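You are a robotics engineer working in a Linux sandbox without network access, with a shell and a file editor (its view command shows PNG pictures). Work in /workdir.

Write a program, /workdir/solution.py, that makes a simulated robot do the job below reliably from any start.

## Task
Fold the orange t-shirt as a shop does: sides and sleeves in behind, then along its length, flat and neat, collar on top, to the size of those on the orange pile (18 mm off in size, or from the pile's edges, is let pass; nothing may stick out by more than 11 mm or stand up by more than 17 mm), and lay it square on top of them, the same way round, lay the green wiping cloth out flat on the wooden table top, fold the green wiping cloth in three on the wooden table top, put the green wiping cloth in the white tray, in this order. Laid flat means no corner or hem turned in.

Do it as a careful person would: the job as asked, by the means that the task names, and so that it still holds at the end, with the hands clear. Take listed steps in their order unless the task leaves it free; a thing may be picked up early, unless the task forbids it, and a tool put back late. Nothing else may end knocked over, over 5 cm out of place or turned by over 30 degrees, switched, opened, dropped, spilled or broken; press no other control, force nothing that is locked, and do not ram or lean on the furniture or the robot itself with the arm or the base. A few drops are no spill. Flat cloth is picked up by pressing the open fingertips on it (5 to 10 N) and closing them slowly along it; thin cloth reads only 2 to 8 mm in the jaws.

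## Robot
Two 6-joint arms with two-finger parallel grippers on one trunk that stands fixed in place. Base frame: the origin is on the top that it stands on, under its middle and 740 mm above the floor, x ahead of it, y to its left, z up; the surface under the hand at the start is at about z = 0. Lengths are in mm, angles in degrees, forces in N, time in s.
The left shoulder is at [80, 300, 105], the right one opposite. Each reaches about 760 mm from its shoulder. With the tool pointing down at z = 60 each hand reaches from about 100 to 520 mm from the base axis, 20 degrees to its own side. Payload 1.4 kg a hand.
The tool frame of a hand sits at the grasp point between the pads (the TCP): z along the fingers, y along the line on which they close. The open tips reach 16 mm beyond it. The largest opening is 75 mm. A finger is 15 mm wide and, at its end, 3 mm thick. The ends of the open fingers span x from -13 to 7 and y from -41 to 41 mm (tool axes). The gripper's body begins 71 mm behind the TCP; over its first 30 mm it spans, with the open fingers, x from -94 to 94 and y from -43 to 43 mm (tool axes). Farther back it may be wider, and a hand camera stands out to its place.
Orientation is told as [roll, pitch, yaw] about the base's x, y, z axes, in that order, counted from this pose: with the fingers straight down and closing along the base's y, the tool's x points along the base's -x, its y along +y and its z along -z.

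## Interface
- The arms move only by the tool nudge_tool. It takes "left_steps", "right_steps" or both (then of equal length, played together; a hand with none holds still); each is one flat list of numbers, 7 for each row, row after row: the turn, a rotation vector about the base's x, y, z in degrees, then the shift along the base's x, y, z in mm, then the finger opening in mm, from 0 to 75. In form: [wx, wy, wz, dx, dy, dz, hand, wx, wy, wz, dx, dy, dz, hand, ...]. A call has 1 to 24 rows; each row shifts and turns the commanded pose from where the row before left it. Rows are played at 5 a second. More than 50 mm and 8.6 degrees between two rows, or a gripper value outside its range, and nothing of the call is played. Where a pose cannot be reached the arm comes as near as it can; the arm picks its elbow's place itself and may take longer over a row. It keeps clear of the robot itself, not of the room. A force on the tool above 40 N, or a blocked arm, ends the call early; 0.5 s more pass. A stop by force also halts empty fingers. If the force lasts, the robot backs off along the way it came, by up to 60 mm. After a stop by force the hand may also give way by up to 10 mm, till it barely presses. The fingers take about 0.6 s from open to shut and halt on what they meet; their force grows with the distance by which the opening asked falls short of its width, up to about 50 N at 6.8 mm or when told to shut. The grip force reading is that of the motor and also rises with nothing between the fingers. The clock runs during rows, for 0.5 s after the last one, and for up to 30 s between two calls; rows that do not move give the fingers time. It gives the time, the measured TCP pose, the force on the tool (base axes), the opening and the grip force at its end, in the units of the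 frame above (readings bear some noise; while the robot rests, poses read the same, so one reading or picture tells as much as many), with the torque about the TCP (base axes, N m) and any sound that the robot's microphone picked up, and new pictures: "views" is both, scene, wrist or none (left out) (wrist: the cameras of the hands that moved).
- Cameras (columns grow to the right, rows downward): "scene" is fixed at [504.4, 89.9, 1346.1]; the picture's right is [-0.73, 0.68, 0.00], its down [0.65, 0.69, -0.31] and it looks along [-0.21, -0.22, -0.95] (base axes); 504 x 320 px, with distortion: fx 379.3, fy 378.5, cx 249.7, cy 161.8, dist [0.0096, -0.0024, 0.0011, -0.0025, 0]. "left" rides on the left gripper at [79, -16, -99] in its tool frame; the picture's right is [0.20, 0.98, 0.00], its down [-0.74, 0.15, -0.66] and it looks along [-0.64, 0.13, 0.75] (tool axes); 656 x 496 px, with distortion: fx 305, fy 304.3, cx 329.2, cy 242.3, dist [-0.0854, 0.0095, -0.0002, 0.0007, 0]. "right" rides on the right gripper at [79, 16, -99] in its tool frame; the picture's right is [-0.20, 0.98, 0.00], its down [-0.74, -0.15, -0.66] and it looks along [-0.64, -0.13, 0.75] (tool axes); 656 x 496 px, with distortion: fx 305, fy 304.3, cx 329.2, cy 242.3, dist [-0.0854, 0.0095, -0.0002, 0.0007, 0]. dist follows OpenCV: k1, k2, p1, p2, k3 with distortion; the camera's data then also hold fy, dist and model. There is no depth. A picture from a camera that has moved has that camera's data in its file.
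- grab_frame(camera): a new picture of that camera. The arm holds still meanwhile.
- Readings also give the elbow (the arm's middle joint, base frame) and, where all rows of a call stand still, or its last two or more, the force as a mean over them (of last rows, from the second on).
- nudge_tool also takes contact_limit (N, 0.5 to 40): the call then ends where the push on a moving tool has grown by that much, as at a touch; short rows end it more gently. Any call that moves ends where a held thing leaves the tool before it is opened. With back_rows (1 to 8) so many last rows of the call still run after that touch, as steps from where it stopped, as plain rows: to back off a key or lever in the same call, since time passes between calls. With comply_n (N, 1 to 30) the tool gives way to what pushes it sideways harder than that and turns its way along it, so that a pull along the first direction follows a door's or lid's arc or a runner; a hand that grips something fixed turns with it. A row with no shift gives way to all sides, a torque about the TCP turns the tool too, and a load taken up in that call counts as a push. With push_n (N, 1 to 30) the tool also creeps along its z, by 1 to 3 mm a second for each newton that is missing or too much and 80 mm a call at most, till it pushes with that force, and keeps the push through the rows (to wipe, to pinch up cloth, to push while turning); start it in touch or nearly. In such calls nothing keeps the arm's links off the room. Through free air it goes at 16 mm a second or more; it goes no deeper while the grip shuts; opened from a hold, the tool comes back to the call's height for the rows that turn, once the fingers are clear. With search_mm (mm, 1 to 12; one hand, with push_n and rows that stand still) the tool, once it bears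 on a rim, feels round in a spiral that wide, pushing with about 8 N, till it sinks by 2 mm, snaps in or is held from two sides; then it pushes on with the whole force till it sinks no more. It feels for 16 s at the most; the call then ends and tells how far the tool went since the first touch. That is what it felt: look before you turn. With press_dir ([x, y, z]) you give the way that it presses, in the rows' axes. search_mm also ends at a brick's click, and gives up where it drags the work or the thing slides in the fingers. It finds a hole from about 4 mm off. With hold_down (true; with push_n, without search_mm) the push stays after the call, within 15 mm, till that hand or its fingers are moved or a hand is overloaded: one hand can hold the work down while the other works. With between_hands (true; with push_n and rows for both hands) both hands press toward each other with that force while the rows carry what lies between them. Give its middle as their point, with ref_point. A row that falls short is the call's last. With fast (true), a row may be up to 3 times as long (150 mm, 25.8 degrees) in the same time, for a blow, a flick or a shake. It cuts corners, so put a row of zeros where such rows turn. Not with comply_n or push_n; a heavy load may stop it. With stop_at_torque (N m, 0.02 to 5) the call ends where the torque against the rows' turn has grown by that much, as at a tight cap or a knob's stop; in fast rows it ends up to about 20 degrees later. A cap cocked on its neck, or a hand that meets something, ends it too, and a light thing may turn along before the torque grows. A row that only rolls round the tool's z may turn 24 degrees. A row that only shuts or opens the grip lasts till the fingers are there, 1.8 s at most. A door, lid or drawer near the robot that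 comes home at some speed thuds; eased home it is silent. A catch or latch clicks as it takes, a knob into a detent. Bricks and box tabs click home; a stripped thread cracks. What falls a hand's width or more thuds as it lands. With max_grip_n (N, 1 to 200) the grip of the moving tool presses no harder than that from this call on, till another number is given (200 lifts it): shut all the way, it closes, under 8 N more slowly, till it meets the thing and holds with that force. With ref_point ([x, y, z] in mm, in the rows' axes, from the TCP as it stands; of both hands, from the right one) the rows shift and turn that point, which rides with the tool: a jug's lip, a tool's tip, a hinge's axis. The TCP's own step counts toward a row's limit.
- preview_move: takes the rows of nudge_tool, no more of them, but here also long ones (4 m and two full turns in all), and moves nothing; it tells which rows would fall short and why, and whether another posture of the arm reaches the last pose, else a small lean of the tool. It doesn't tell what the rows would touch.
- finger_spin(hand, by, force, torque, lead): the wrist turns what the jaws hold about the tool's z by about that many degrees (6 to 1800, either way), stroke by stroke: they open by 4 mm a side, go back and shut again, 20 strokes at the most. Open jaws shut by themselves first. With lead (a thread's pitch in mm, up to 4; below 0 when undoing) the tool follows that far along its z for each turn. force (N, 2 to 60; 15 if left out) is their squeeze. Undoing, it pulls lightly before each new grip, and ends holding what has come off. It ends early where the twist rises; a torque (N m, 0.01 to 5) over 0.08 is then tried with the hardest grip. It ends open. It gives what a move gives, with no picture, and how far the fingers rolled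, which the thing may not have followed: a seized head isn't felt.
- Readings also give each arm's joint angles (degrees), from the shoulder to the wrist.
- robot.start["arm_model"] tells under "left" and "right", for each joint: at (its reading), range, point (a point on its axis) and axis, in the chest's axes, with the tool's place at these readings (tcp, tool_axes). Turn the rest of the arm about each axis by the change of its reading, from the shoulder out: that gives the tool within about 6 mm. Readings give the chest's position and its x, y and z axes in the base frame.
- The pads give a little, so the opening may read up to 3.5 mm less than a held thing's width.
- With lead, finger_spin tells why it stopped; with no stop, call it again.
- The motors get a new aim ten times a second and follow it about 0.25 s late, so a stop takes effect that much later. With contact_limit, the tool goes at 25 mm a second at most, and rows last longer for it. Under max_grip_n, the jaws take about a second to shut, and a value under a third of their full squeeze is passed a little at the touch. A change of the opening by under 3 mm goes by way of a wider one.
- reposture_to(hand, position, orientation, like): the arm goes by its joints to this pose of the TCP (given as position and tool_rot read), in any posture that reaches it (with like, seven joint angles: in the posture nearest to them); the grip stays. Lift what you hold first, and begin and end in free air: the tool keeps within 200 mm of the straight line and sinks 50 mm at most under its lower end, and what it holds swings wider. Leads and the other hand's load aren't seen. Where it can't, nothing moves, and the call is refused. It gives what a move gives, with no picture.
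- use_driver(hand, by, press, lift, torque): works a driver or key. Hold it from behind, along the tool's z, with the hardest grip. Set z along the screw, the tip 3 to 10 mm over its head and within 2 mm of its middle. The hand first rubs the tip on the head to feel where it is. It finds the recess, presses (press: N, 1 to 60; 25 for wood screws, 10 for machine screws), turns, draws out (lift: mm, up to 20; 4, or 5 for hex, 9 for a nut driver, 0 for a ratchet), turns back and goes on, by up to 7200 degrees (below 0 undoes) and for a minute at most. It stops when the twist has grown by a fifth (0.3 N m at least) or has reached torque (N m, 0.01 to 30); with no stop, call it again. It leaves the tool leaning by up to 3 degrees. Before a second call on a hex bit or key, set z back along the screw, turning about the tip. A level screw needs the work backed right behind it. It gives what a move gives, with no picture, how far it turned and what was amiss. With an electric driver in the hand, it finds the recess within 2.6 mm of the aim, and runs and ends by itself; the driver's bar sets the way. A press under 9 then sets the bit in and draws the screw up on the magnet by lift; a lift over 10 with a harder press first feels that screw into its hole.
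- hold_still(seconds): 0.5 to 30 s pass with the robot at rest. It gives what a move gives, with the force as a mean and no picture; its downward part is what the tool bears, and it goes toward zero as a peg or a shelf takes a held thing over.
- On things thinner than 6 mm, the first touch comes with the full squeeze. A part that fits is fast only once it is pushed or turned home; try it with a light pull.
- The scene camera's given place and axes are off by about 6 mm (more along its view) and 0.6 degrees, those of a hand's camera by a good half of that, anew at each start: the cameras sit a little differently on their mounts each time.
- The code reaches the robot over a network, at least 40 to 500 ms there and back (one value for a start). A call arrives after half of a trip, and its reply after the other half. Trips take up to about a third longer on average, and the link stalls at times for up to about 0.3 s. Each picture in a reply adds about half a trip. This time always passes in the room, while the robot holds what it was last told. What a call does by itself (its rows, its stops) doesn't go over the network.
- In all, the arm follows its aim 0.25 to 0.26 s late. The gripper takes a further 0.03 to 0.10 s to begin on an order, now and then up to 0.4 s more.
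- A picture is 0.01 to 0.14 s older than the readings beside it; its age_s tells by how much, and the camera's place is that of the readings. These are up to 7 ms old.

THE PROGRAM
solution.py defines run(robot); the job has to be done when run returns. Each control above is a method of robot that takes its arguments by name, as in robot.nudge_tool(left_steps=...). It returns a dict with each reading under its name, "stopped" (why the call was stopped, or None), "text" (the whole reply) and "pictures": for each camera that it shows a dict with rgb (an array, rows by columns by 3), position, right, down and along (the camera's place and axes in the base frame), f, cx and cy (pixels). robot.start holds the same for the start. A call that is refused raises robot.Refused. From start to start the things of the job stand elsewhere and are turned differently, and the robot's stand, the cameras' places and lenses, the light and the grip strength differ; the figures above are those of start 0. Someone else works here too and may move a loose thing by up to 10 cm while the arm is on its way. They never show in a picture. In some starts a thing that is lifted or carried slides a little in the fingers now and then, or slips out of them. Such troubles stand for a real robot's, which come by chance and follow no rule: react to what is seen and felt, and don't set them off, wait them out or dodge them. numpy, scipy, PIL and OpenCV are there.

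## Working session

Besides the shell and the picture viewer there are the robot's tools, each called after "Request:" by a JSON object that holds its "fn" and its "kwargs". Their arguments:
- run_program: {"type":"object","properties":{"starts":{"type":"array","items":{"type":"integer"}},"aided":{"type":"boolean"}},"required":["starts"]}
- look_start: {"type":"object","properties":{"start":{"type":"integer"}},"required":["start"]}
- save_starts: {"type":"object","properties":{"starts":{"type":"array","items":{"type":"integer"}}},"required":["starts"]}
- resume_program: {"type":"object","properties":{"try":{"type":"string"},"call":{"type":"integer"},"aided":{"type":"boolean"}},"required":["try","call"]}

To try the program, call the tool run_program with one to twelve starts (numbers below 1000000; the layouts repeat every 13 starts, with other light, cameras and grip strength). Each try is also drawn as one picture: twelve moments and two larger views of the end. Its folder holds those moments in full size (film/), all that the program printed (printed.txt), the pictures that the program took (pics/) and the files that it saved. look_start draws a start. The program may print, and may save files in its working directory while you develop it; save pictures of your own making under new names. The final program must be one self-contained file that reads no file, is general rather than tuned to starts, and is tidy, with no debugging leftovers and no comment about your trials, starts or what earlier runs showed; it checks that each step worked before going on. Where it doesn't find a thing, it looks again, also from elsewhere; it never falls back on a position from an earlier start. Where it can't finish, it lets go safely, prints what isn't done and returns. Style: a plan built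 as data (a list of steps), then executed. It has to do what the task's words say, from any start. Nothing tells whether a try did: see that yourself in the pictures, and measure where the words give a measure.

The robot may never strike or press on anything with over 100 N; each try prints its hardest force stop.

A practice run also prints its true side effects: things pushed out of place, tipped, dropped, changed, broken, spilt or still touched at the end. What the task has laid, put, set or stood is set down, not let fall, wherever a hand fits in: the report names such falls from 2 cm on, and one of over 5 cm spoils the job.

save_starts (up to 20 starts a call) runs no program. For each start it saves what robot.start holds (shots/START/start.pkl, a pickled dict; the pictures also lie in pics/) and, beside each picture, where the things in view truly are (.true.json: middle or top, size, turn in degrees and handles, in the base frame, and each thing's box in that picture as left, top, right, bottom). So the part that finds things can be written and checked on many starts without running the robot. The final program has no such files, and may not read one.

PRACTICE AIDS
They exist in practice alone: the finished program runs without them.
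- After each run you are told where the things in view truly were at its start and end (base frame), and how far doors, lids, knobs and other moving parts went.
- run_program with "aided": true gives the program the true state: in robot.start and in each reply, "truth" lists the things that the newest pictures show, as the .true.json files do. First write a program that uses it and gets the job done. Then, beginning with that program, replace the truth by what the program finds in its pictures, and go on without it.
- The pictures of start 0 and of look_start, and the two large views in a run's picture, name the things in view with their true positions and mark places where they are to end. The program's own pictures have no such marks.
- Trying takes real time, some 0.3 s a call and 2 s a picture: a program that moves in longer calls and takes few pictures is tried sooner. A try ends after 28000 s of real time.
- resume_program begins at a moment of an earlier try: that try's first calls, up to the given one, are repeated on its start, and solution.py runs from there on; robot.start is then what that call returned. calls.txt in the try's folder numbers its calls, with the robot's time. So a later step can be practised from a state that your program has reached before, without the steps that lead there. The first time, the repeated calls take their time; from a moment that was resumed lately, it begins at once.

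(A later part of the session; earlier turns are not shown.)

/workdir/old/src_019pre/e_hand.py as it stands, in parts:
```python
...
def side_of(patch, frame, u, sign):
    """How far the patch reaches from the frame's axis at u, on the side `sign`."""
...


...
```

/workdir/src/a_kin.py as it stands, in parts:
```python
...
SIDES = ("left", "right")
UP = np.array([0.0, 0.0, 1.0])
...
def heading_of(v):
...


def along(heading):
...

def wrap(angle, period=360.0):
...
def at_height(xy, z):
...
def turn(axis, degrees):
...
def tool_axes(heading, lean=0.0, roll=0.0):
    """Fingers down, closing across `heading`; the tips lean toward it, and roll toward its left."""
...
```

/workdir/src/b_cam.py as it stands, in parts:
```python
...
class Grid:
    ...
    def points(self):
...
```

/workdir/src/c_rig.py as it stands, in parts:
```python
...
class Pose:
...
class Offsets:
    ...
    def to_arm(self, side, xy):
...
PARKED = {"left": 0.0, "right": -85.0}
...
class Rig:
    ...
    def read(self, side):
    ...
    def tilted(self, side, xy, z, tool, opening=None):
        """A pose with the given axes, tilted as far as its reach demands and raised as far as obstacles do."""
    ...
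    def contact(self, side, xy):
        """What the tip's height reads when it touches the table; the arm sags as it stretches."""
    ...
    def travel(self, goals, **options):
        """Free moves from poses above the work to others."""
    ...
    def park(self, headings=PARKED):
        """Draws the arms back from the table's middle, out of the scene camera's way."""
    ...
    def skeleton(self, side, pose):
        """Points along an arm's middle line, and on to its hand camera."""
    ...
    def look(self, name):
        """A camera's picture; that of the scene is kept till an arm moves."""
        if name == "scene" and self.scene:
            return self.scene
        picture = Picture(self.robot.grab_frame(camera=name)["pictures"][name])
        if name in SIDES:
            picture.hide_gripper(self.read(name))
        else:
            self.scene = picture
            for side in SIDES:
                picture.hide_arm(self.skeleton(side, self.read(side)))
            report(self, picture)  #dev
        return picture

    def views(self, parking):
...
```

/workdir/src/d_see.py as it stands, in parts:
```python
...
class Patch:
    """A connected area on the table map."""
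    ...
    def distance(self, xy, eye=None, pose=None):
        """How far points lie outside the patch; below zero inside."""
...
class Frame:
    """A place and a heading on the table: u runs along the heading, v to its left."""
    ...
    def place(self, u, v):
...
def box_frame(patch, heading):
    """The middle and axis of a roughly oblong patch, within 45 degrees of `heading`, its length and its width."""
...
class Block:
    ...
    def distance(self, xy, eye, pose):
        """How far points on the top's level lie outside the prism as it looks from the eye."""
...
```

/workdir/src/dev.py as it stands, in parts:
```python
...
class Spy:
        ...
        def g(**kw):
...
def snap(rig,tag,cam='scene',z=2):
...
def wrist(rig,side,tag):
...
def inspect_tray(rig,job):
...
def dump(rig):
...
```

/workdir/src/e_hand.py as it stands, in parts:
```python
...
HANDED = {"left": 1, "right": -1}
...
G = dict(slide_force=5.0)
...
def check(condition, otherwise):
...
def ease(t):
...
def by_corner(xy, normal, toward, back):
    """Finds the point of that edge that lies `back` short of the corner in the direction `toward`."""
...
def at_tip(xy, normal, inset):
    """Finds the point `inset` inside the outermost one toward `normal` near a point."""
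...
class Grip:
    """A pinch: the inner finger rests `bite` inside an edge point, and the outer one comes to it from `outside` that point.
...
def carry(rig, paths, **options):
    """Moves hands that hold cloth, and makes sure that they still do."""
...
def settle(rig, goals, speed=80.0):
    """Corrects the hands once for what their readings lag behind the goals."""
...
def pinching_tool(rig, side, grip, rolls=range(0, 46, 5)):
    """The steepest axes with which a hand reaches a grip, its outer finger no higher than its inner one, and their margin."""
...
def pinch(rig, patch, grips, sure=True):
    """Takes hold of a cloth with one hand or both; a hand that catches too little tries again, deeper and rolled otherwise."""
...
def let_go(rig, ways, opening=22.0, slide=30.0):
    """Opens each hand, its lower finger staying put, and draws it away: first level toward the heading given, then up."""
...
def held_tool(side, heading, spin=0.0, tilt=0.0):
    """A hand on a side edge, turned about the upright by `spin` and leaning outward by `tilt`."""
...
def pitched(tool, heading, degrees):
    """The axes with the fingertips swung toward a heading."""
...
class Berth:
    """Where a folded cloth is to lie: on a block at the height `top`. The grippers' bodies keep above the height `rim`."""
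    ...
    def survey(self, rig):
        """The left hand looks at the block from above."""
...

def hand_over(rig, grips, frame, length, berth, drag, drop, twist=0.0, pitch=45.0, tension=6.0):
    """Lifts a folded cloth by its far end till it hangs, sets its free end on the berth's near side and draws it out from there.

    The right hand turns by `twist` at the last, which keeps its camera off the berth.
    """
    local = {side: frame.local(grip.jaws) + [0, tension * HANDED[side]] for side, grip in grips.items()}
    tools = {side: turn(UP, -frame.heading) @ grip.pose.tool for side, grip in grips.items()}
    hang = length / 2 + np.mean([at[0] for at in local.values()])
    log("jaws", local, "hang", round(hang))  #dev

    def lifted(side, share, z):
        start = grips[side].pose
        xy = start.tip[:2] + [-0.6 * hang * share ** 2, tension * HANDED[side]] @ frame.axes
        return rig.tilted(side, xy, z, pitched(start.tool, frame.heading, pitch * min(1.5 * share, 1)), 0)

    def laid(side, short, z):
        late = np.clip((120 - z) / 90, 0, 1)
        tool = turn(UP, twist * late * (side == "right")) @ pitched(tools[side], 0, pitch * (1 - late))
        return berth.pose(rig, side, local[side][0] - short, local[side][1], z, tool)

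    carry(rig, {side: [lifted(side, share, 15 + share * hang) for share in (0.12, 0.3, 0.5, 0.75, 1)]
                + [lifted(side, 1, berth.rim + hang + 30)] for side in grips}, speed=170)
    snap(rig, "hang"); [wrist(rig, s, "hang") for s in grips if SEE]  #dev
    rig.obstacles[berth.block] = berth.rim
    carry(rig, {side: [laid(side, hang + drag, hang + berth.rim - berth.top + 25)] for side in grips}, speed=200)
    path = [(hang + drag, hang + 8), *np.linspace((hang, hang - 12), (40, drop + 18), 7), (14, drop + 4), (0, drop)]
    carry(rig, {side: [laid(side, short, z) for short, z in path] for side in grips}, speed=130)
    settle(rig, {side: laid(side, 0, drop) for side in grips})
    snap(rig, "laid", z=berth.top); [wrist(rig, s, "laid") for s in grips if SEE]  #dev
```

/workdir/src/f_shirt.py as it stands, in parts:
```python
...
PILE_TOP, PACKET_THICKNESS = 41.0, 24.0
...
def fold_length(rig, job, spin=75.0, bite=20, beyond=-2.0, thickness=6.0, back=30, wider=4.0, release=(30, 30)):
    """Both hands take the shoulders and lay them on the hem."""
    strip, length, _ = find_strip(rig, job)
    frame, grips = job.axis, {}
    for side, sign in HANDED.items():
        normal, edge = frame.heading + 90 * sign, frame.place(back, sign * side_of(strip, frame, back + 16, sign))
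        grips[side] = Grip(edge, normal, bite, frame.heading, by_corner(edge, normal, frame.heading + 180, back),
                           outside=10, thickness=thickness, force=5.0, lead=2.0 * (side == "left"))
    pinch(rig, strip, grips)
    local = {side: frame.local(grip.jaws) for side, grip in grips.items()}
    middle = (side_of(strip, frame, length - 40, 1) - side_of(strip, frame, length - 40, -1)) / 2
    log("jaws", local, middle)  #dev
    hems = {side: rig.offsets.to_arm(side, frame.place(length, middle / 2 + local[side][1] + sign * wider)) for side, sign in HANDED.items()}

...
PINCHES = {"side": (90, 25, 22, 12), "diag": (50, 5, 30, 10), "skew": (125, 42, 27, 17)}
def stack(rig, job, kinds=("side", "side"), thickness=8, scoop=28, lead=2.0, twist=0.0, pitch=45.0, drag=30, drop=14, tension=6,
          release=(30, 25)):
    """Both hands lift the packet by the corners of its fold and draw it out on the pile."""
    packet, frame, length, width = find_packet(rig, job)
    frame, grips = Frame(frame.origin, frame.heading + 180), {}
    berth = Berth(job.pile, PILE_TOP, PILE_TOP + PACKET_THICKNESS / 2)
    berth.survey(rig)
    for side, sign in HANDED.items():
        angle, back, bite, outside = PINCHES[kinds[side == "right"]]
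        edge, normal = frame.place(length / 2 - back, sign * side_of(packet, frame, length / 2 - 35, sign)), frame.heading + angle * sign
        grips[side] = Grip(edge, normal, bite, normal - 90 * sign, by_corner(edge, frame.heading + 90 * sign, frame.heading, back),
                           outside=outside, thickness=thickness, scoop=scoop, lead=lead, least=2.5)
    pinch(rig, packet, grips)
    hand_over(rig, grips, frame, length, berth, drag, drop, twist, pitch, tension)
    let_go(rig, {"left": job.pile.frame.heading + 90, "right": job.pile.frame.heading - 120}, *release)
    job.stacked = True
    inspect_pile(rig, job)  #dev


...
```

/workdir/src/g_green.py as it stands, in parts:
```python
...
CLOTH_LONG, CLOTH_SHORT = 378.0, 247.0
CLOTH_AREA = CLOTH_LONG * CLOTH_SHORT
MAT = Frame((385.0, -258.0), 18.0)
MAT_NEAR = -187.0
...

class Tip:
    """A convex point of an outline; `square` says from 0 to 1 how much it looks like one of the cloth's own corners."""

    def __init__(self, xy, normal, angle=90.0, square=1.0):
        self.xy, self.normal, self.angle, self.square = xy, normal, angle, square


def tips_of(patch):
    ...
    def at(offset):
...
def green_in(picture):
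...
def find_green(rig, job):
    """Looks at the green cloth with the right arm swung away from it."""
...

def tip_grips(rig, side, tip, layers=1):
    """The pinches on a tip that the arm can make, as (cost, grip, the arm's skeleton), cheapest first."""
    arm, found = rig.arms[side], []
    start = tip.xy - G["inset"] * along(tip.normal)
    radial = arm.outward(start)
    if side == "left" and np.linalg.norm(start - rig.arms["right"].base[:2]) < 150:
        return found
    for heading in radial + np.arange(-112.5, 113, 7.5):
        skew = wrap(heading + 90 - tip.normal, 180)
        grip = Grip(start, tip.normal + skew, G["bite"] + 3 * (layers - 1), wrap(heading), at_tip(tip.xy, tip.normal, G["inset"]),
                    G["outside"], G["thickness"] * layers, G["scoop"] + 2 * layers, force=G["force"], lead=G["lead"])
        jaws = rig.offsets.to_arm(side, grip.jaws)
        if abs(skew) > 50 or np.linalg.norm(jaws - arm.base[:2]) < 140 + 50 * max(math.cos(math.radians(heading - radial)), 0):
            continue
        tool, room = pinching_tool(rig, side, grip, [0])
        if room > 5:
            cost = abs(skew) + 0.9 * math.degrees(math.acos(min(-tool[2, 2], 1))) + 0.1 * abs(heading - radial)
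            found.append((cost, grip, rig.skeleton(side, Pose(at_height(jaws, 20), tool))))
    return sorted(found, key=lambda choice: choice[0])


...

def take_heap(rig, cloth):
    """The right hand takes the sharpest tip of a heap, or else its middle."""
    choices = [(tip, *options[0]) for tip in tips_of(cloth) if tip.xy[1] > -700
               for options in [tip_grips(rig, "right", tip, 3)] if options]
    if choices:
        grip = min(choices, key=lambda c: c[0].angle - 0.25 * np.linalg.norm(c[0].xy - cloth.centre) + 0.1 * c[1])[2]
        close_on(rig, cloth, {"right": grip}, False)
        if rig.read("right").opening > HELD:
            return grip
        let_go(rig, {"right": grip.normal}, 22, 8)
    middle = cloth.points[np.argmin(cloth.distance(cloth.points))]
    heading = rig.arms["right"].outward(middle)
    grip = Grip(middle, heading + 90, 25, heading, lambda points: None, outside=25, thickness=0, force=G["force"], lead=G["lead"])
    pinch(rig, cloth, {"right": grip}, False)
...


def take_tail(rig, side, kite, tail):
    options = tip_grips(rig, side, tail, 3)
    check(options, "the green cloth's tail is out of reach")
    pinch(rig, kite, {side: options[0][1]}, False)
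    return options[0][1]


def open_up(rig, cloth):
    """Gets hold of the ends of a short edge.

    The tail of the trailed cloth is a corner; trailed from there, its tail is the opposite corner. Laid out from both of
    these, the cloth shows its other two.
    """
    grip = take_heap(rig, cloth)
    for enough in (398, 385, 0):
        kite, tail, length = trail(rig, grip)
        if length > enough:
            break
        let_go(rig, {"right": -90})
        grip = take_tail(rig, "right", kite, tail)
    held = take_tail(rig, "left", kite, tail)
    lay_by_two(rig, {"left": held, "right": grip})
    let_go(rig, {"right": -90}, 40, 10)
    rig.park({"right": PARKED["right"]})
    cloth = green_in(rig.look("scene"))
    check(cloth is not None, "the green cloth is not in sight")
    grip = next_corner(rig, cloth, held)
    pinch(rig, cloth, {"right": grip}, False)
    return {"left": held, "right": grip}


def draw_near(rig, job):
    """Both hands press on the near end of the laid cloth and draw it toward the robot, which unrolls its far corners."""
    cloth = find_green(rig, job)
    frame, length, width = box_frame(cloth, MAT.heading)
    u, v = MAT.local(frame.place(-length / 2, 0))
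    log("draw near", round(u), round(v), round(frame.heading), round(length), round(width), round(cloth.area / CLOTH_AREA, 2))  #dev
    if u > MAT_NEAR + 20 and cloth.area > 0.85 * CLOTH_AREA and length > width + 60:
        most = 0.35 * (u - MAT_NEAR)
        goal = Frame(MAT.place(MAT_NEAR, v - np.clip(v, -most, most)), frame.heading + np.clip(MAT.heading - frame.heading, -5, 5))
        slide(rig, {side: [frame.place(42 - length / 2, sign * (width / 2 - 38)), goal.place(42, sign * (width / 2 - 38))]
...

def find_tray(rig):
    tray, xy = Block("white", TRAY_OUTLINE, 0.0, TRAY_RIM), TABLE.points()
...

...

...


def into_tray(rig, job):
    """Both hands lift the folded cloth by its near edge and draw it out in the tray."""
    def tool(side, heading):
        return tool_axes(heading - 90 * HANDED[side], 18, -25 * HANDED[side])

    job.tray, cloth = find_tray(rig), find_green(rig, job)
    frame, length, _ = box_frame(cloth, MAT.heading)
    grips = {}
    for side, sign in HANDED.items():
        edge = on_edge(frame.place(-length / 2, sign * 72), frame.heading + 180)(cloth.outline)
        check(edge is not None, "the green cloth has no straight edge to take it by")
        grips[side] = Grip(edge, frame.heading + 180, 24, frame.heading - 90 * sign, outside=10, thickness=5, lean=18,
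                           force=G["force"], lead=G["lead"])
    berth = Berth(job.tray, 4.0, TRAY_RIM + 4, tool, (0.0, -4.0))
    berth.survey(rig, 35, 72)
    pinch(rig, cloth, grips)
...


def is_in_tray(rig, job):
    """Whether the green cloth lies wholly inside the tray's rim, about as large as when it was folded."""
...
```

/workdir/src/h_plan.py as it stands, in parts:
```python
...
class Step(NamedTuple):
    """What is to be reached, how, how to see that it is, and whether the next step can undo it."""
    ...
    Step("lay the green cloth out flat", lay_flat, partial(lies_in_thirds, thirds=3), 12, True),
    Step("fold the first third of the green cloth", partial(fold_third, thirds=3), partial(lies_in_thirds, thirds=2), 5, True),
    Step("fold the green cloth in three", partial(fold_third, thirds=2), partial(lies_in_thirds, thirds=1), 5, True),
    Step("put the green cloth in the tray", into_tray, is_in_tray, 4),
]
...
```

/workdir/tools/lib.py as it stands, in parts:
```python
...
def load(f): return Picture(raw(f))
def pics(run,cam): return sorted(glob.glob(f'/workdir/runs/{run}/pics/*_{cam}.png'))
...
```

```bash
cd /workdir; python - <<'E'
def cut(text,start,end=None):
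    a=text.index(start); b=len(text) if end is None else text.index(end,a)
    return text[:a],text[b:]
p='src/e_hand.py'; t=open(p).read()
a,b=cut(t,'def hand_over')
t=a+'''def corner_grip(patch, frame, u, side, toward, back, angle=90, **more):
    """A grip on a folded cloth's side edge, `back` short of its end at u; it closes at `angle` to the way toward that end."""
    sign = HANDED[side]
    edge = frame.place(u - toward * back, sign * side_of(patch, frame, u - toward * 35, sign))
    normal, outward = frame.heading + sign * (90 + toward * (angle - 90)), frame.heading + 90 * sign
    return Grip(edge, normal, heading=normal - 90 * sign, locate=by_corner(edge, outward, frame.heading + 90 - 90 * toward, back), **more)


def hand_over(rig, grips, frame, length, berth, drag, drop, twist=0.0, pitch=45.0, tension=6.0):
    """Lifts a folded cloth by one end till it hangs, sets its free end on the berth and draws it out from there.

    The right hand turns by `twist` at the last, which keeps its camera off the berth.
    """
    local = {side: frame.local(grip.jaws) + [0, tension * HANDED[side]] for side, grip in grips.items()}
    tools = {side: turn(UP, -frame.heading) @ grip.pose.tool for side, grip in grips.items()}
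    end = np.sign(local["left"][0])
    hang = length / 2 + end * np.mean([at[0] for at in local.values()])
    log("jaws", local, "hang", round(hang))  #dev

    def lifted(side, share, z):
        start = grips[side].pose
        xy = start.tip[:2] + [-0.6 * end * hang * share ** 2, tension * HANDED[side]] @ frame.axes
        return rig.tilted(side, xy, z, pitched(start.tool, frame.heading, end * pitch * min(1.5 * share, 1)), 0)

    def laid(side, short, z):
        late = np.clip((120 - z) / 90, 0, 1) * (end > 0)
        tool = turn(UP, twist * late * (side == "right")) @ pitched(tools[side], 0, end * pitch * (1 - late))
        return berth.pose(rig, side, local[side][0] - end * short, local[side][1], z, tool)

    carry(rig, {side: [lifted(side, share, 15 + share * hang) for share in (0.12, 0.3, 0.5, 0.75, 1)]
                + [lifted(side, 1, berth.rim + hang + 30)] for side in grips}, speed=170)
    snap(rig, "hang"); [wrist(rig, s, "hang") for s in grips if SEE]  #dev
    rig.obstacles[berth.block] = berth.rim
    carry(rig, {side: [laid(side, hang + drag, hang + berth.rim - berth.top + 25)] for side in grips}, speed=200)
    path = [(hang + drag, hang + 8), *np.linspace((hang - 4, hang - 10), (40, drop + 18), 7), (14, drop + 4), (0, drop)]
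    carry(rig, {side: [laid(side, short, z) for short, z in path] for side in grips}, speed=130)
    settle(rig, {side: laid(side, 0, drop) for side in grips})
    snap(rig, "laid", z=berth.top); [wrist(rig, s, "laid") for s in grips if SEE]  #dev
'''
open(p,'w').write(t)

p='src/f_shirt.py'; t=open(p).read()
a,b=cut(t,'    for side, sign in HANDED.items():\n        angle, back','    pinch(rig, packet, grips)')
t=a+'''    for side in SIDES:
        angle, back, bite, outside = PINCHES[kinds[side == "right"]]
        grips[side] = corner_grip(packet, frame, length / 2, side, 1, back, angle, bite=bite, outside=outside, thickness=thickness,
                                  scoop=scoop, lead=lead, least=2.5)
'''+b
t=t.replace('''    job.stacked = True
''','''    job.stacked, rig.obstacles[job.pile] = True, PILE_TOP + 40
''')
open(p,'w').write(t)

p='src/g_green.py'; t=open(p).read()
a,b=cut(t,'MAT = Frame','class Tip')
t=a+'''MAT = Frame((428.0, -258.0), 18.0)
MAT_NEAR = -187.0
TRAY_OUTLINE = ((90, 155), (-90, 155))
TRAY_RIM = 25.0
G.update(inset=16.0, bite=8.0, outside=24.0, force=7.0, lead=2.5, thickness=1.5, scoop=6.0, drop=12.0, opening=24.0, slide=25.0,
         roll=35.0, pitch=45.0, speed=260.0, drag=70.0, fold_drop=14.0, arc=85.0, fold_roll=25.0, fold_bite=18.0)


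'''+b
a,b=cut(t,'def tip_grips','def take_heap')
t=a+'''def tip_grips(rig, side, tip, layers=1, line=None):
    """The pinches on a tip that the arm can make, as (cost, grip, the arm's skeleton), cheapest first.

    `line` is the heading from the right hand to the left one; pinches that close across it are preferred.
    """
    arm, found = rig.arms[side], []
    start = tip.xy - G["inset"] * along(tip.normal)
    radial = arm.outward(start)
    if side == "left" and np.linalg.norm(start - rig.arms["right"].base[:2]) < 150:
        return found
    for heading in radial + np.arange(-112.5, 113, 7.5):
        skew = wrap(heading + 90 - tip.normal, 180)
        grip = Grip(start, tip.normal + skew, G["bite"] + 5 * (layers - 1), heading, at_tip(tip.xy, tip.normal, G["inset"]),
                    G["outside"], G["thickness"] * layers, G["scoop"] + 2 * layers, force=G["force"], lead=G["lead"])
        jaws = rig.offsets.to_arm(side, grip.jaws)
        if abs(skew) > 50 or np.linalg.norm(jaws - arm.base[:2]) < 140 + 50 * max(math.cos(math.radians(heading - radial)), 0):
            continue
        tool, room = pinching_tool(rig, side, grip, [0])
        if room > 5:
            cost = abs(skew) if line is None else 0.4 * abs(skew) + 0.6 * min(abs(wrap(heading - line - 180)), 110)
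            cost += 0.7 * math.degrees(math.acos(min(-tool[2, 2], 1))) + 0.05 * abs(heading - radial)
            found.append((cost, grip, rig.skeleton(side, Pose(at_height(jaws, 20), tool))))
    return sorted(found, key=lambda choice: choice[0])


def pair_grips(choices):
    """The cheapest of both hands' choices that keep the arms apart; None if there are none."""
    for left, right in sorted(((a, b) for a in choices["left"] for b in choices["right"]), key=lambda pair: pair[0][0] + pair[1][0]):
        if spatial.distance.cdist(left[2], right[2]).min() > 118:
            return {"left": left[1], "right": right[1]}
    return None


class Edge:
    """The line between two tips of the cloth, with how much it looks like one of the cloth's own edges that the hands can take."""

    def __init__(self, cloth, left, right):
        self.tips = {"left": left, "right": right}
        self.line, span = heading_of(left.xy - right.xy), np.linalg.norm(left.xy - right.xy)
        ahead = Frame(right.xy, self.line - 90).local(cloth.outline)[:, 0]
        self.leads = ahead.max() < -ahead.min()
        overhang, hollow = min(ahead.max(), -ahead.min()), cloth.distance(np.linspace(left.xy, right.xy, 9)[2:-1]).max()
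        short, long = (math.exp(-((span - side + 10) / 28) ** 2) for side in (CLOTH_SHORT, CLOTH_LONG))
        self.neat = not self.leads and min(left.square, right.square, short) > 0.5 and cloth.area > 0.7 * CLOTH_AREA
        slant = wrap(self.line - 90 - MAT.heading)
        self.worth = left.square + right.square + max(short, 0.7 * long) - overhang / 60 - hollow / 60 - abs(slant) / 400 + 0.4 * self.neat
        if not (-112 < slant < 85 and 150 < span < 400):
            self.worth = -math.inf

    def grips(self, rig, side):
        return tip_grips(rig, side, self.tips[side], 1 + (self.tips[side].square < 0.3), self.line)


def best_edge(rig, cloth, held=None):
    """The most promising edge and the grips on its ends, one of which the left hand may hold already; else None."""
    tips = tips_of(cloth)
    lefts = [Tip(held.jaws + 18 * along(held.normal), held.normal)] if held else tips
    for edge in sorted((Edge(cloth, a, b) for a in lefts for b in tips if a is not b), key=lambda edge: -edge.worth)[:5]:
        if edge.worth > 0.7:
            left = [(0, held, rig.skeleton("left", rig.aim["left"]))] if held else edge.grips(rig, "left")
            grips = left and pair_grips({"left": left, "right": edge.grips(rig, "right")})
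            log("pair", [(t.xy.round().tolist(), round(t.square, 2)) for t in edge.tips.values()], round(edge.worth, 2), "neat", edge.neat, "leads", edge.leads, bool(grips))  #dev
            if grips:
                return edge, grips
    return None


def lay_by_two(rig, grips, way, flips):
    """Lifts the cloth between both hands, draws it taut, and lays it out along the mat, away from the robot or, with way -1, toward it.

    Where the cloth `flips` over, or the fingers cannot lean with it, they turn till they close across it.
    """
    starts = {side: rig.aim[side].tip[:2] for side in SIDES}
    across, centre = starts["left"] - starts["right"], (starts["left"] + starts["right"]) / 2
    slant, width = wrap(heading_of(across) - 90 - MAT.heading), np.linalg.norm(across)
    spins, headings = {}, {}
    for side, grip in grips.items():
        relative = wrap(grip.heading - MAT.heading - slant)
        spins[side] = (90 * np.sign(relative - 8) - relative) * (flips or way < 0) - slant
        grip.heading = rig.arms[side].outward(starts[side]) + wrap(grip.heading - rig.arms[side].outward(starts[side]))
    log("lay", way, "flips", flips, "slant", round(slant), {s: (round(g.heading), round(spins[s])) for s, g in grips.items()})  #dev

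    def poses(centre, z, width, pitch, share=1.0):
        frame, goals = Frame(centre, MAT.heading + slant * (1 - share)), {}
        for side, sign in HANDED.items():
            xy = frame.place(0, sign * width / 2)
            radial = rig.arms[side].outward(xy)
            headings[side] = np.clip(grips[side].heading + spins[side] * share, radial - 102, radial + 102)
            pitch_here = min(pitch, max(np.linalg.norm(xy - rig.arms[side].base[:2]) - 130, 0) / 3.5)
            goals[side] = rig.tilted(side, xy, z, pitched(tool_axes(headings[side]), frame.heading, pitch_here), 0)
        return goals

    def follow(rows, speed):
        carry(rig, {side: [row[side] for row in rows] for side in SIDES}, speed=speed)

    def course(width):
        """How far the cloth hangs down from hands that far apart, and where they begin and end to lay it."""
        depth = float(np.interp(width, (265, 305), (CLOTH_LONG - 15, CLOTH_SHORT - 15)))
        ends = (MAT_NEAR - 45, depth - 122) if way > 0 else (MAT_NEAR + 15 + depth + G["drag"], MAT_NEAR + 15)
        return depth, *(rig.offsets.to_arm("right", MAT.place(u, 114 - width / 2)) for u in ends)

    pitch = G["pitch"] if way > 0 else G["roll"]
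    depth, first, last = course(width)
    follow([poses(centre + (first - centre) * ease(t), 25 + depth * min(1, 1.4 * t) ** 0.8, width, pitch * t, ease(t))
            for t in np.linspace(0, 1, 9)[1:]], 320)
    for _ in range(10):
        width += 16
        follow([poses(course(width)[1], depth + 25, width, pitch)], 150)
        reached = np.linalg.norm(rig.read("left").tip - rig.read("right").tip)
        log("taut", round(width), round(reached))  #dev
        if width - reached > 19 or reached > 420:
            break
    width = reached + 8
    depth, first, last = course(width)
    floor = G["drop"] + rig.contact("left", last)
    heights = np.interp(np.linspace(0, 1, 11), (0, 0.3, 1), (depth + 20, depth - 45, floor))
    follow([poses(first + (last - first) * t, z, width, pitch) for t, z in zip(np.linspace(0, 1, 11), heights)], G["speed"])
    snap(rig, "laid") if SEE else None; [wrist(rig, s, "glaid") for s in SIDES if SEE and way < 0]  #dev
    for side, grip in grips.items():
        grip.heading, grip.normal = headings[side], MAT.heading + 90 * HANDED[side]
        grip.edge = rig.read(side).tip[:2] + rig.offsets.at(side, last)[0] + grip.bite * along(grip.normal)


def trail(rig, grip):
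    """The right hand hangs the cloth from its grip and trails it over the table. Gives the cloth, its tail end and their length."""
    length = math.hypot(CLOTH_LONG, CLOTH_SHORT)
    first, last = np.array([325.0, 20.0]), np.array([275.0, -595.0])
    carry(rig, {"right": [rig.pose("right", grip.pose.tip[:2], 120, grip.heading, 0)]}, speed=300)
    stop = rig.travel({"right": rig.pose("right", (grip.pose.tip[:2] + [420, -220]) / 2, length - 60, None, 0)})
    stop = stop or rig.travel({"right": rig.pose("right", first, length, None, 0)})
    check(stop is None, stop)
    carry(rig, {"right": [rig.pose("right", first + (last - first) * t, 16 + (length - 16) * (1 - t) ** 1.1, None, 0)
                          for t in np.linspace(0, 1, 9)[1:]]}, speed=320)
    grip.heading = rig.arms["right"].outward(last)
    grip.normal = grip.heading - 90
    kite = green_in(rig.look("scene"))
    check(kite is not None, "the trailed cloth is not in sight")
    head = rig.read("right").tip[:2] + rig.offsets.at("right", last)[0]
    end = kite.outline[np.argmax(np.linalg.norm(kite.outline - head, axis=1))]
    behind = kite.points[np.linalg.norm(kite.points - end, axis=1) < 55].mean(axis=0)
    log("tail", end, round(np.linalg.norm(end - head)))  #dev
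    return kite, Tip(end, heading_of(end - behind)), np.linalg.norm(end - head)


'''+b
a,b=cut(t,'def take_tail','def find_tray')
t=a+'''def take_tail(rig, side, kite, tail):
    options = tip_grips(rig, side, tail, 2)
    check(options, "the green cloth's tail is out of reach")
    pinch(rig, kite, {side: options[0][1]}, False)
    return options[0][1]


def open_up(rig, cloth):
    """Gets hold of the ends of an edge.

    The tail of the trailed cloth is a corner; trailed from there, its tail is the opposite corner. Laid out from both of
    these, the cloth shows its other two.
    """
    grip = take_heap(rig, cloth)
    for enough in (385, 360, 0):
        kite, tail, length = trail(rig, grip)
        if length > enough:
            break
        let_go(rig, {"right": -90})
        grip = take_tail(rig, "right", kite, tail)
    held = take_tail(rig, "left", kite, tail)
    lay_by_two(rig, {"left": held, "right": grip}, 1, False)
    let_go(rig, {"right": -90}, 40, 10)
    rig.park({"right": PARKED["right"]})
    cloth = green_in(rig.look("scene"))
    found = cloth and best_edge(rig, cloth, held)
    check(found, "the green cloth shows no corner next to the one in the hand")
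    pinch(rig, cloth, {"right": found[1]["right"]}, False)
    return found


def lay_flat(rig, job):
    """Hangs the cloth from the ends of an edge and draws it out on the mat.

    Laid away from the robot, its near corners come out whole; laid toward the robot from these, all of them do.
    """
    cloth = find_green(rig, job)
    log("green", cloth.centre, round(cloth.area / CLOTH_AREA, 2), [(t.xy.round().tolist(), round(t.angle), round(t.square, 2)) for t in tips_of(cloth)])  #dev
    found = best_edge(rig, cloth) if cloth.area > G.get("least_area", 0.4) * CLOTH_AREA else None
    job.green_at = MAT.origin
    if found:
        pinch(rig, cloth, found[1], False)
    edge, grips = found or open_up(rig, cloth)
    way = -1 if edge.neat else 1
    lay_by_two(rig, grips, way, not edge.leads and not edge.neat)
    let_go(rig, {side: MAT.heading + (50 * sign if way > 0 else 180) for side, sign in HANDED.items()}, G["opening"], G["slide"])


def lies_in_thirds(rig, job, thirds):
    """Whether the cloth lies on the mat as an oblong of its full width and so many thirds of its length, with whole corners."""
    cloth = find_green(rig, job)
    frame, length, width = box_frame(cloth, MAT.heading)
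    gaps = cloth.distance([frame.place(u * length / 2, v * width / 2) for u in (-1, 1) for v in (-1, 1)])
    near, aside = MAT.local(frame.place(-length / 2, 0))
    log("thirds", thirds, round(near), round(aside), round(frame.heading), round(length), round(width), round(cloth.area / length / width, 3), gaps)  #dev
    slack = 11 if thirds == 3 else 22
    return (abs(length - CLOTH_LONG * thirds / 3) < slack + 3 and abs(width - CLOTH_SHORT) < slack + 2 and gaps.max() < slack
            and cloth.area > (1 - slack / 200) * length * width
            and abs(near - MAT_NEAR - 30) < 65 and abs(aside) < 60 and abs(frame.heading - MAT.heading) < 20)


def fold_in_three(rig, job):
    """Both hands take the side edges a third from the far end and lay them on the near end; the far third trails on top."""
    cloth = find_green(rig, job)
    frame, length, width = box_frame(cloth, MAT.heading)
    line, grips = length / 6, {}
    for side, sign in HANDED.items():
        edge = frame.place(line, sign * side_of(cloth, frame, line, sign))
        grips[side] = Grip(edge, frame.heading + 90 * sign, G["fold_bite"], frame.heading, outside=12, thickness=G["thickness"],
                           scoop=G["scoop"] + 4, force=G["force"], lead=G["lead"])
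    pinch(rig, cloth, grips)
    ends = {side: rig.offsets.to_arm(side, frame.place(9 - length / 2, frame.local(grip.jaws)[1] + 4 * HANDED[side]))
            for side, grip in grips.items()}

    def pose(side, t):
        xy = grips[side].pose.tip[:2] + (ends[side] - grips[side].pose.tip[:2]) * ease(t) + 4 * math.sin(math.pi * t) * HANDED[side] * frame.axes[1]
        z = rig.contact(side, xy) + 8 + (G["fold_drop"] - 8) * t + G["arc"] * math.sin(math.pi * t)
        return rig.tilted(side, xy, z, held_tool(side, frame.heading, 0, 10 + (G["fold_roll"] - 10) * t), 0)

    carry(rig, {side: [pose(side, t) for t in np.linspace(0, 1, 13)[1:]] for side in SIDES}, speed=150)
    settle(rig, {side: pose(side, 1) for side in SIDES})
    let_go(rig, {side: frame.heading + 90 * sign for side, sign in HANDED.items()}, 22, 25)
    [wrist(rig, s, "ffreed") for s in SIDES]  #dev


'''+b
a,b=cut(t,'def into_tray','def is_in_tray')
t=a+'''def into_tray(rig, job):
    """Both hands lift the folded cloth by its near corners and draw it out in the tray."""
    job.tray, cloth = find_tray(rig), find_green(rig, job)
    frame, length, _ = box_frame(cloth, MAT.heading)
    berth = Berth(job.tray, 4.0, TRAY_RIM + 4)
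    berth.survey(rig)
    grips = {side: corner_grip(cloth, frame, -length / 2, side, -1, 26, bite=22, outside=12, thickness=4, scoop=15,
                               force=G["force"], lead=G["lead"], least=2.0) for side in SIDES}
    pinch(rig, cloth, grips)
    hand_over(rig, grips, frame, length, berth, 12, 14, pitch=28)
    let_go(rig, {side: job.tray.frame.heading + 90 * sign for side, sign in HANDED.items()}, 22, 8)
    inspect_tray(rig, job)  #dev


'''+b
open(p,'w').write(t)

p='src/h_plan.py'; t=open(p).read()
a,b=cut(t,'    Step("fold the first third','    Step("put the green')
t=a+'''    Step("fold the green cloth in three", fold_in_three, partial(lies_in_thirds, thirds=1), 4, True),
'''+b
open(p,'w').write(t)
E
cat > /tmp/pairs.py <<'E'
exec(open('/workdir/tools/lib.py').read())
for f in 'e_hand f_shirt g_green'.split(): exec(open(f'/workdir/src/{f}.py').read())
import re
sys.path.insert(0,'/tmp'); import pk
def log(*a): pass
data=[]
for run in sys.argv[1].split(','):
  for s in range(40):
    if not os.path.exists(f'/workdir/runs/{run}_start{s}/log.pkl'): continue
    d,L,P=pk.pics(run,s); t=open(d+'/log.txt').read()
    for n,(e,f) in P.items():
        if e['kw']['camera']!='scene': continue
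        T=[x for x in e.get('truth',[]) if x['name'].startswith('green')]
        prev=[x for x in L[:n] if 'left_position' in x][-1]
        if not T or T[0]['centre'][1]<-560 or min(prev['left_position'][2],prev['right_position'][2])<150: continue
        c=green_in(load(f))
        if c is None: continue
        data.append((run,s,n,c,T[0]))
pickle.dump([(r,s,n,c.mask,T) for r,s,n,c,T in data],open('/tmp/pairs_'+sys.argv[1]+'.pkl','wb')); print(len(data))
E
python /tmp/pairs.py 018,019
cat > /tmp/pairs2.py <<'E'
exec(open('/workdir/tools/lib.py').read())
for f in 'e_hand f_shirt g_green'.split(): exec(open(f'/workdir/src/{f}.py').read())
last=None
for r,s,n,m,T in pickle.load(open('/tmp/pairs_'+sys.argv[1]+'.pkl','rb')):
    C=np.array(T['own_corners'])[:,:2]
    if last is not None and np.abs(C-last).max()<3: continue
    last=C; c=Patch(m,'green',3); tips=tips_of(c); off=np.clip(c.centre-T['centre'][:2],-18,18)*0.6
    E=sorted((Edge(c,a,b) for a in tips for b in tips if a is not b),key=lambda e:-e.worth)[:3]
    def who(t): D=np.linalg.norm(C+off-t.xy,axis=1); return f'{D.argmin()}:{D.min():.0f}'
    print(r,s,n,'open',T['lies_open'],'area %.2f'%(c.area/CLOTH_AREA),' | '.join(f"{e.worth:.2f}{'N' if e.neat else ''} {who(e.tips['left'])} {who(e.tips['right'])}" for e in E if e.worth>0))
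E
python /tmp/pairs2.py 018,019
```

```text
101
018 0 99 open 0.37 area 0.35 1.03 3:9 2:5 | 1.01 0:11 2:47 | 1.00 0:51 2:5
018 0 167 open 0.43 area 0.42 0.48 3:8 2:10 | 0.05 1:23 3:8 | 0.05 0:4 1:23
018 0 220 open 0.4 area 0.39 0.62 0:24 2:34 | 0.55 0:47 2:18 | 0.40 0:24 2:18
018 0 280 open 0.57 area 0.58 0.86 2:19 3:21 | 0.78 0:16 2:19 | 0.65 1:53 0:16
018 0 301 open 0.51 area 0.52 0.97 1:67 3:13 | 0.77 0:17 2:21 | 0.58 1:67 3:47
018 4 63 open 0.36 area 0.30 1.11 2:43 0:24 | 0.93 1:6 0:24 | 0.87 3:62 0:24
018 4 88 open 0.35 area 0.32 1.08 2:44 0:17 | 0.98 2:44 0:52 | 0.71 2:44 3:63
018 4 167 open 0.42 area 0.40 0.25 1:54 2:17 | 0.18 0:11 2:17 | 0.06 1:57 3:21
018 4 187 open 0.22 area 0.18 1.04 1:69 2:22 | 1.00 1:52 2:22 | 0.15 0:37 2:22
018 4 217 open 0.36 area 0.33 1.18 1:63 0:12 | 0.74 1:63 3:95 | 0.50 0:12 2:29
018 4 264 open 0.48 area 0.45 1.02 2:10 0:62 | 0.67 2:10 0:41 | 0.33 2:10 1:20
018 6 77 open 0.17 area 0.13 0.06 2:35 0:18
018 6 144 open 0.7 area 0.70 0.22 0:20 1:11 | 0.10 1:11 2:19
018 6 210 open 0.4 area 0.40 1.01 1:5 3:15 | 0.67 2:24 3:15 | 0.56 0:27 3:15
018 6 262 open 0.62 area 0.60 0.30 3:28 1:38 | 0.18 0:7 1:38 | 0.17 3:10 0:7
018 8 112 open 0.32 area 0.29 1.79 0:9 2:7 | 1.63 1:15 2:7 | 0.19 0:9 3:79
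018 8 170 open 0.3 area 0.26 1.08 2:38 0:18 | 0.40 2:30 0:18 | 0.25 2:38 0:56
018 8 226 open 0.48 area 0.45 1.92 0:12 3:11 | 1.21 0:12 2:28 | 1.10 0:94 2:28
018 8 246 open 0.77 area 0.75 1.49 0:15 3:19 | 1.22 1:6 2:5 | 0.61 3:19 2:5
018 9 59 open 0.98 area 0.99 3.16N 3:12 2:14 | 1.65 1:4 2:14 | 1.36 0:7 1:4
018 9 63 open 0.97 area 0.98 2.89N 3:12 2:15 | 1.76 1:2 2:15 | 1.53 0:9 1:2
018 9 68 open 0.99 area 1.00 3.03N 3:10 2:13 | 1.71 1:4 2:13 | 1.48 0:7 1:4
018 9 96 open 0.98 area 0.99 2.12 3:11 2:12 | 1.55 2:12 1:5 | 1.50 1:5 2:12
018 9 100 open 0.99 area 1.00 2.23 3:10 2:10 | 1.68 2:10 1:7 | 1.65 1:7 2:10
018 9 145 open 0.98 area 0.99 1.63 3:6 2:12 | 1.21 1:2 2:12 | 0.76 0:8 1:2
018 9 150 open 0.99 area 1.00 1.30 3:8 2:12 | 0.97 0:6 1:1 | 0.95 1:1 2:12
018 9 154 open 0.98 area 0.99 1.32 3:7 2:12 | 0.98 0:7 1:0 | 0.90 1:0 2:12
018 9 186 open 0.82 area 0.82 2.58 3:63 2:59 | 1.05 0:22 1:16 | 0.61 2:59 1:16
018 9 206 open 0.62 area 0.61 0.84 0:52 1:10 | 0.02 3:12 1:10
018 9 249 open 0.43 area 0.41 0.84 1:56 3:2 | 0.74 2:15 3:2 | 0.55 1:56 2:15
018 9 309 open 0.53 area 0.51 1.06 0:15 1:9 | 0.40 1:9 3:19 | 0.11 0:15 3:19
018 11 53 open 0.59 area 0.59 2.24 3:16 2:15 | 0.89 0:31 1:14 | 0.83 1:14 3:16
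018 11 69 open 0.4 area 0.40 1.18 1:11 2:14 | 0.52 0:17 2:14 | 0.28 0:125 3:61
018 11 138 open 0.58 area 0.58 1.52 0:12 3:13 | 1.13 1:96 2:77 | 0.18 0:12 2:77
018 11 171 open 0.69 area 0.69 0.33 0:29 1:33 | 0.25 0:29 2:13 | 0.25 0:29 3:35
018 11 193 open 0.68 area 0.68 0.96 0:48 1:53 | 0.94 0:48 3:22 | 0.91 3:22 2:10
018 11 212 open 0.66 area 0.66 1.99 0:10 1:12 | 1.41 3:34 2:41 | 1.33 0:10 3:34
018 11 231 open 0.77 area 0.77 1.82 0:31 1:6 | 0.78 3:9 2:6 | 0.59 0:31 3:9
018 11 255 open 0.85 area 0.86 2.71 3:50 2:44 | 1.68 0:12 1:14 | 1.25 2:44 1:14
018 11 260 open 0.85 area 0.86 2.54 3:49 2:43 | 1.35 0:12 1:12 | 0.90 3:49 0:12
018 11 264 open 0.85 area 0.87 2.72 3:49 2:44 | 1.42 0:12 1:13 | 1.08 3:49 0:12
018 11 284 open 0.6 area 0.61 2.84 3:25 2:36 | 2.60 0:94 1:86 | 2.57 2:36 1:86
018 11 301 open 0.34 area 0.33 2.84 3:27 2:37 | 2.73 0:13 2:85 | 0.86 3:27 2:85
018 11 327 open 0.29 area 0.29 1.82 0:120 2:37 | 1.08 0:77 2:64 | 0.69 0:120 2:12
019 0 187 open 0.5 area 0.49 1.28 0:58 2:19 | 1.25 0:58 2:64 | 1.01 1:11 2:19
019 0 248 open 0.44 area 0.43 2.05 3:11 0:75 | 1.15 3:105 1:15 | 0.95 3:11 1:15
019 0 312 open 0.64 area 0.66 2.18 2:100 1:9 | 2.14 1:9 2:100 | 1.89 0:21 1:9
019 0 352 open 0.56 area 0.57 1.51 3:49 1:8 | 0.04 3:49 1:36
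019 1 170 open 0.77 area 0.78 1.82 1:2 2:16 | 1.79 3:5 2:16 | 0.79 0:52 1:2
019 1 192 open 0.82 area 0.84 2.12 0:19 1:15 | 1.92 3:48 2:23 | 1.34 0:19 3:48
019 1 208 open 0.73 area 0.75 2.35 0:18 1:17 | 1.28 1:17 2:16 | 0.60 0:18 3:32
019 1 271 open 0.52 area 0.52 2.28 2:13 0:10 | 1.51 3:40 2:13 | 1.49 3:40 1:15
019 2 155 open 0.71 area 0.71 2.69 0:22 1:7 | 0.97 0:22 3:28 | 0.96 1:7 2:59
019 2 220 open 0.79 area 0.80 3.02N 0:7 1:20 | 1.94 3:30 2:23 | 1.67 2:23 1:20
019 2 249 open 0.69 area 0.70 2.56 0:14 1:12 | 0.83 0:14 3:32 | 0.76 1:12 2:52
019 2 274 open 0.72 area 0.73 2.48 0:13 1:12 | 0.86 0:13 3:33 | 0.81 0:13 3:12
019 3 117 open 0.52 area 0.49 1.66 1:30 3:34 | 1.64 2:25 3:34 | 0.61 0:27 2:25
019 3 172 open 0.6 area 0.57 1.05 1:19 2:101 | 0.84 0:29 2:101
019 3 237 open 0.54 area 0.51 2.37 0:40 1:26 | 1.12 2:30 1:26 | 1.10 1:26 2:30
019 4 174 open 0.38 area 0.36 1.40 0:9 1:36 | 1.19 0:9 3:15 | 1.03 1:36 3:15
019 4 249 open 0.64 area 0.61 0.99 2:17 3:18 | 0.76 2:17 1:11 | 0.75 1:11 2:17
019 4 280 open 0.47 area 0.43 
019 4 350 open 0.53 area 0.51 1.87 1:30 3:27 | 1.73 0:18 2:20 | 1.69 2:20 3:27
019 5 163 open 0.58 area 0.57 1.55 3:77 2:27 | 1.54 1:17 2:27 | 1.48 2:27 1:17
019 5 210 open 0.39 area 0.30 1.95 3:30 0:49 | 1.57 2:41 1:49 | 0.60 2:41 0:49
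019 5 228 open 0.41 area 0.39 1.56 2:20 0:40
019 5 293 open 0.64 area 0.65 1.31 2:60 3:30 | 0.77 2:60 1:23 | 0.53 3:30 0:72
019 6 218 open 0.3 area 0.21 2.35 0:14 3:74 | 1.50 0:14 1:71 | 1.21 0:62 3:74
019 6 286 open 0.45 area 0.42 0.75 1:64 2:15
019 6 372 open 0.81 area 0.81 2.28 1:23 2:23 | 2.18 2:23 1:23 | 1.84 3:28 2:23
019 6 450 open 0.54 area 0.53 1.05 1:36 3:9 | 0.93 1:36 0:18 | 0.53 1:36 2:22
019 7 169 open 0.34 area 0.30 1.42 0:23 1:14 | 1.15 3:9 1:14 | 0.93 0:23 3:9
019 7 209 open 0.47 area 0.44 0.56 2:21 1:33 | 0.48 3:41 1:33 | 0.44 0:29 1:33
019 7 290 open 0.87 area 0.86 1.45 0:21 1:48 | 0.86 3:31 2:16 | 0.82 0:21 3:31
019 7 294 open 0.88 area 0.86 1.91 3:29 2:28 | 1.37 0:21 1:45 | 0.75 2:28 1:45
019 7 315 open 0.19 area 0.16 
019 8 136 open 0.59 area 0.57 1.26 3:17 2:9 | 0.77 0:9 1:14 | 0.40 0:9 3:17
019 8 173 open 0.41 area 0.38 0.81 0:57 2:7 | 0.68 3:42 2:7
019 8 210 open 0.44 area 0.41 1.41 3:6 2:9 | 0.84 0:14 3:6
019 8 254 open 0.63 area 0.60 2.20 1:21 0:11 | 1.34 2:14 1:21 | 0.43 2:14 3:20
019 9 98 open 0.5 area 0.48 0.87 3:22 2:21 | 0.02 0:18 1:18
019 9 149 open 0.58 area 0.56 0.89 1:10 0:14 | 0.50 2:19 3:18
019 9 189 open 0.59 area 0.14 0.13 1:86 0:80 | 0.01 1:86 0:26
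019 9 247 open 0.7 area 0.70 1.42 3:67 0:31 | 1.35 2:18 1:27 | 0.59 2:18 3:67
019 10 124 open 0.61 area 0.60 1.71 1:67 2:91 | 1.28 0:26 2:13 | 0.50 0:26 2:91
019 10 176 open 0.49 area 0.47 1.30 2:15 3:8 | 1.28 2:15 1:75 | 0.42 0:21 3:8
019 11 168 open 0.52 area 0.50 1.54 3:11 1:10 | 1.47 2:11 1:10 | 1.10 1:10 0:6
019 11 233 open 0.99 area 1.01 2.85N 3:8 2:5 | 1.73 0:11 3:8 | 1.63 0:11 1:17
019 11 237 open 0.99 area 1.01 3.01N 3:8 2:3 | 2.02 0:11 3:8 | 1.68 0:11 1:19
019 11 264 open 0.96 area 0.98 1.74 0:12 1:17 | 0.99 3:9 2:4 | 0.98 0:12 3:9
019 11 291 open 0.95 area 0.97 1.09 0:12 1:7 | 1.03 3:10 2:4 | 0.45 0:12 3:10
```

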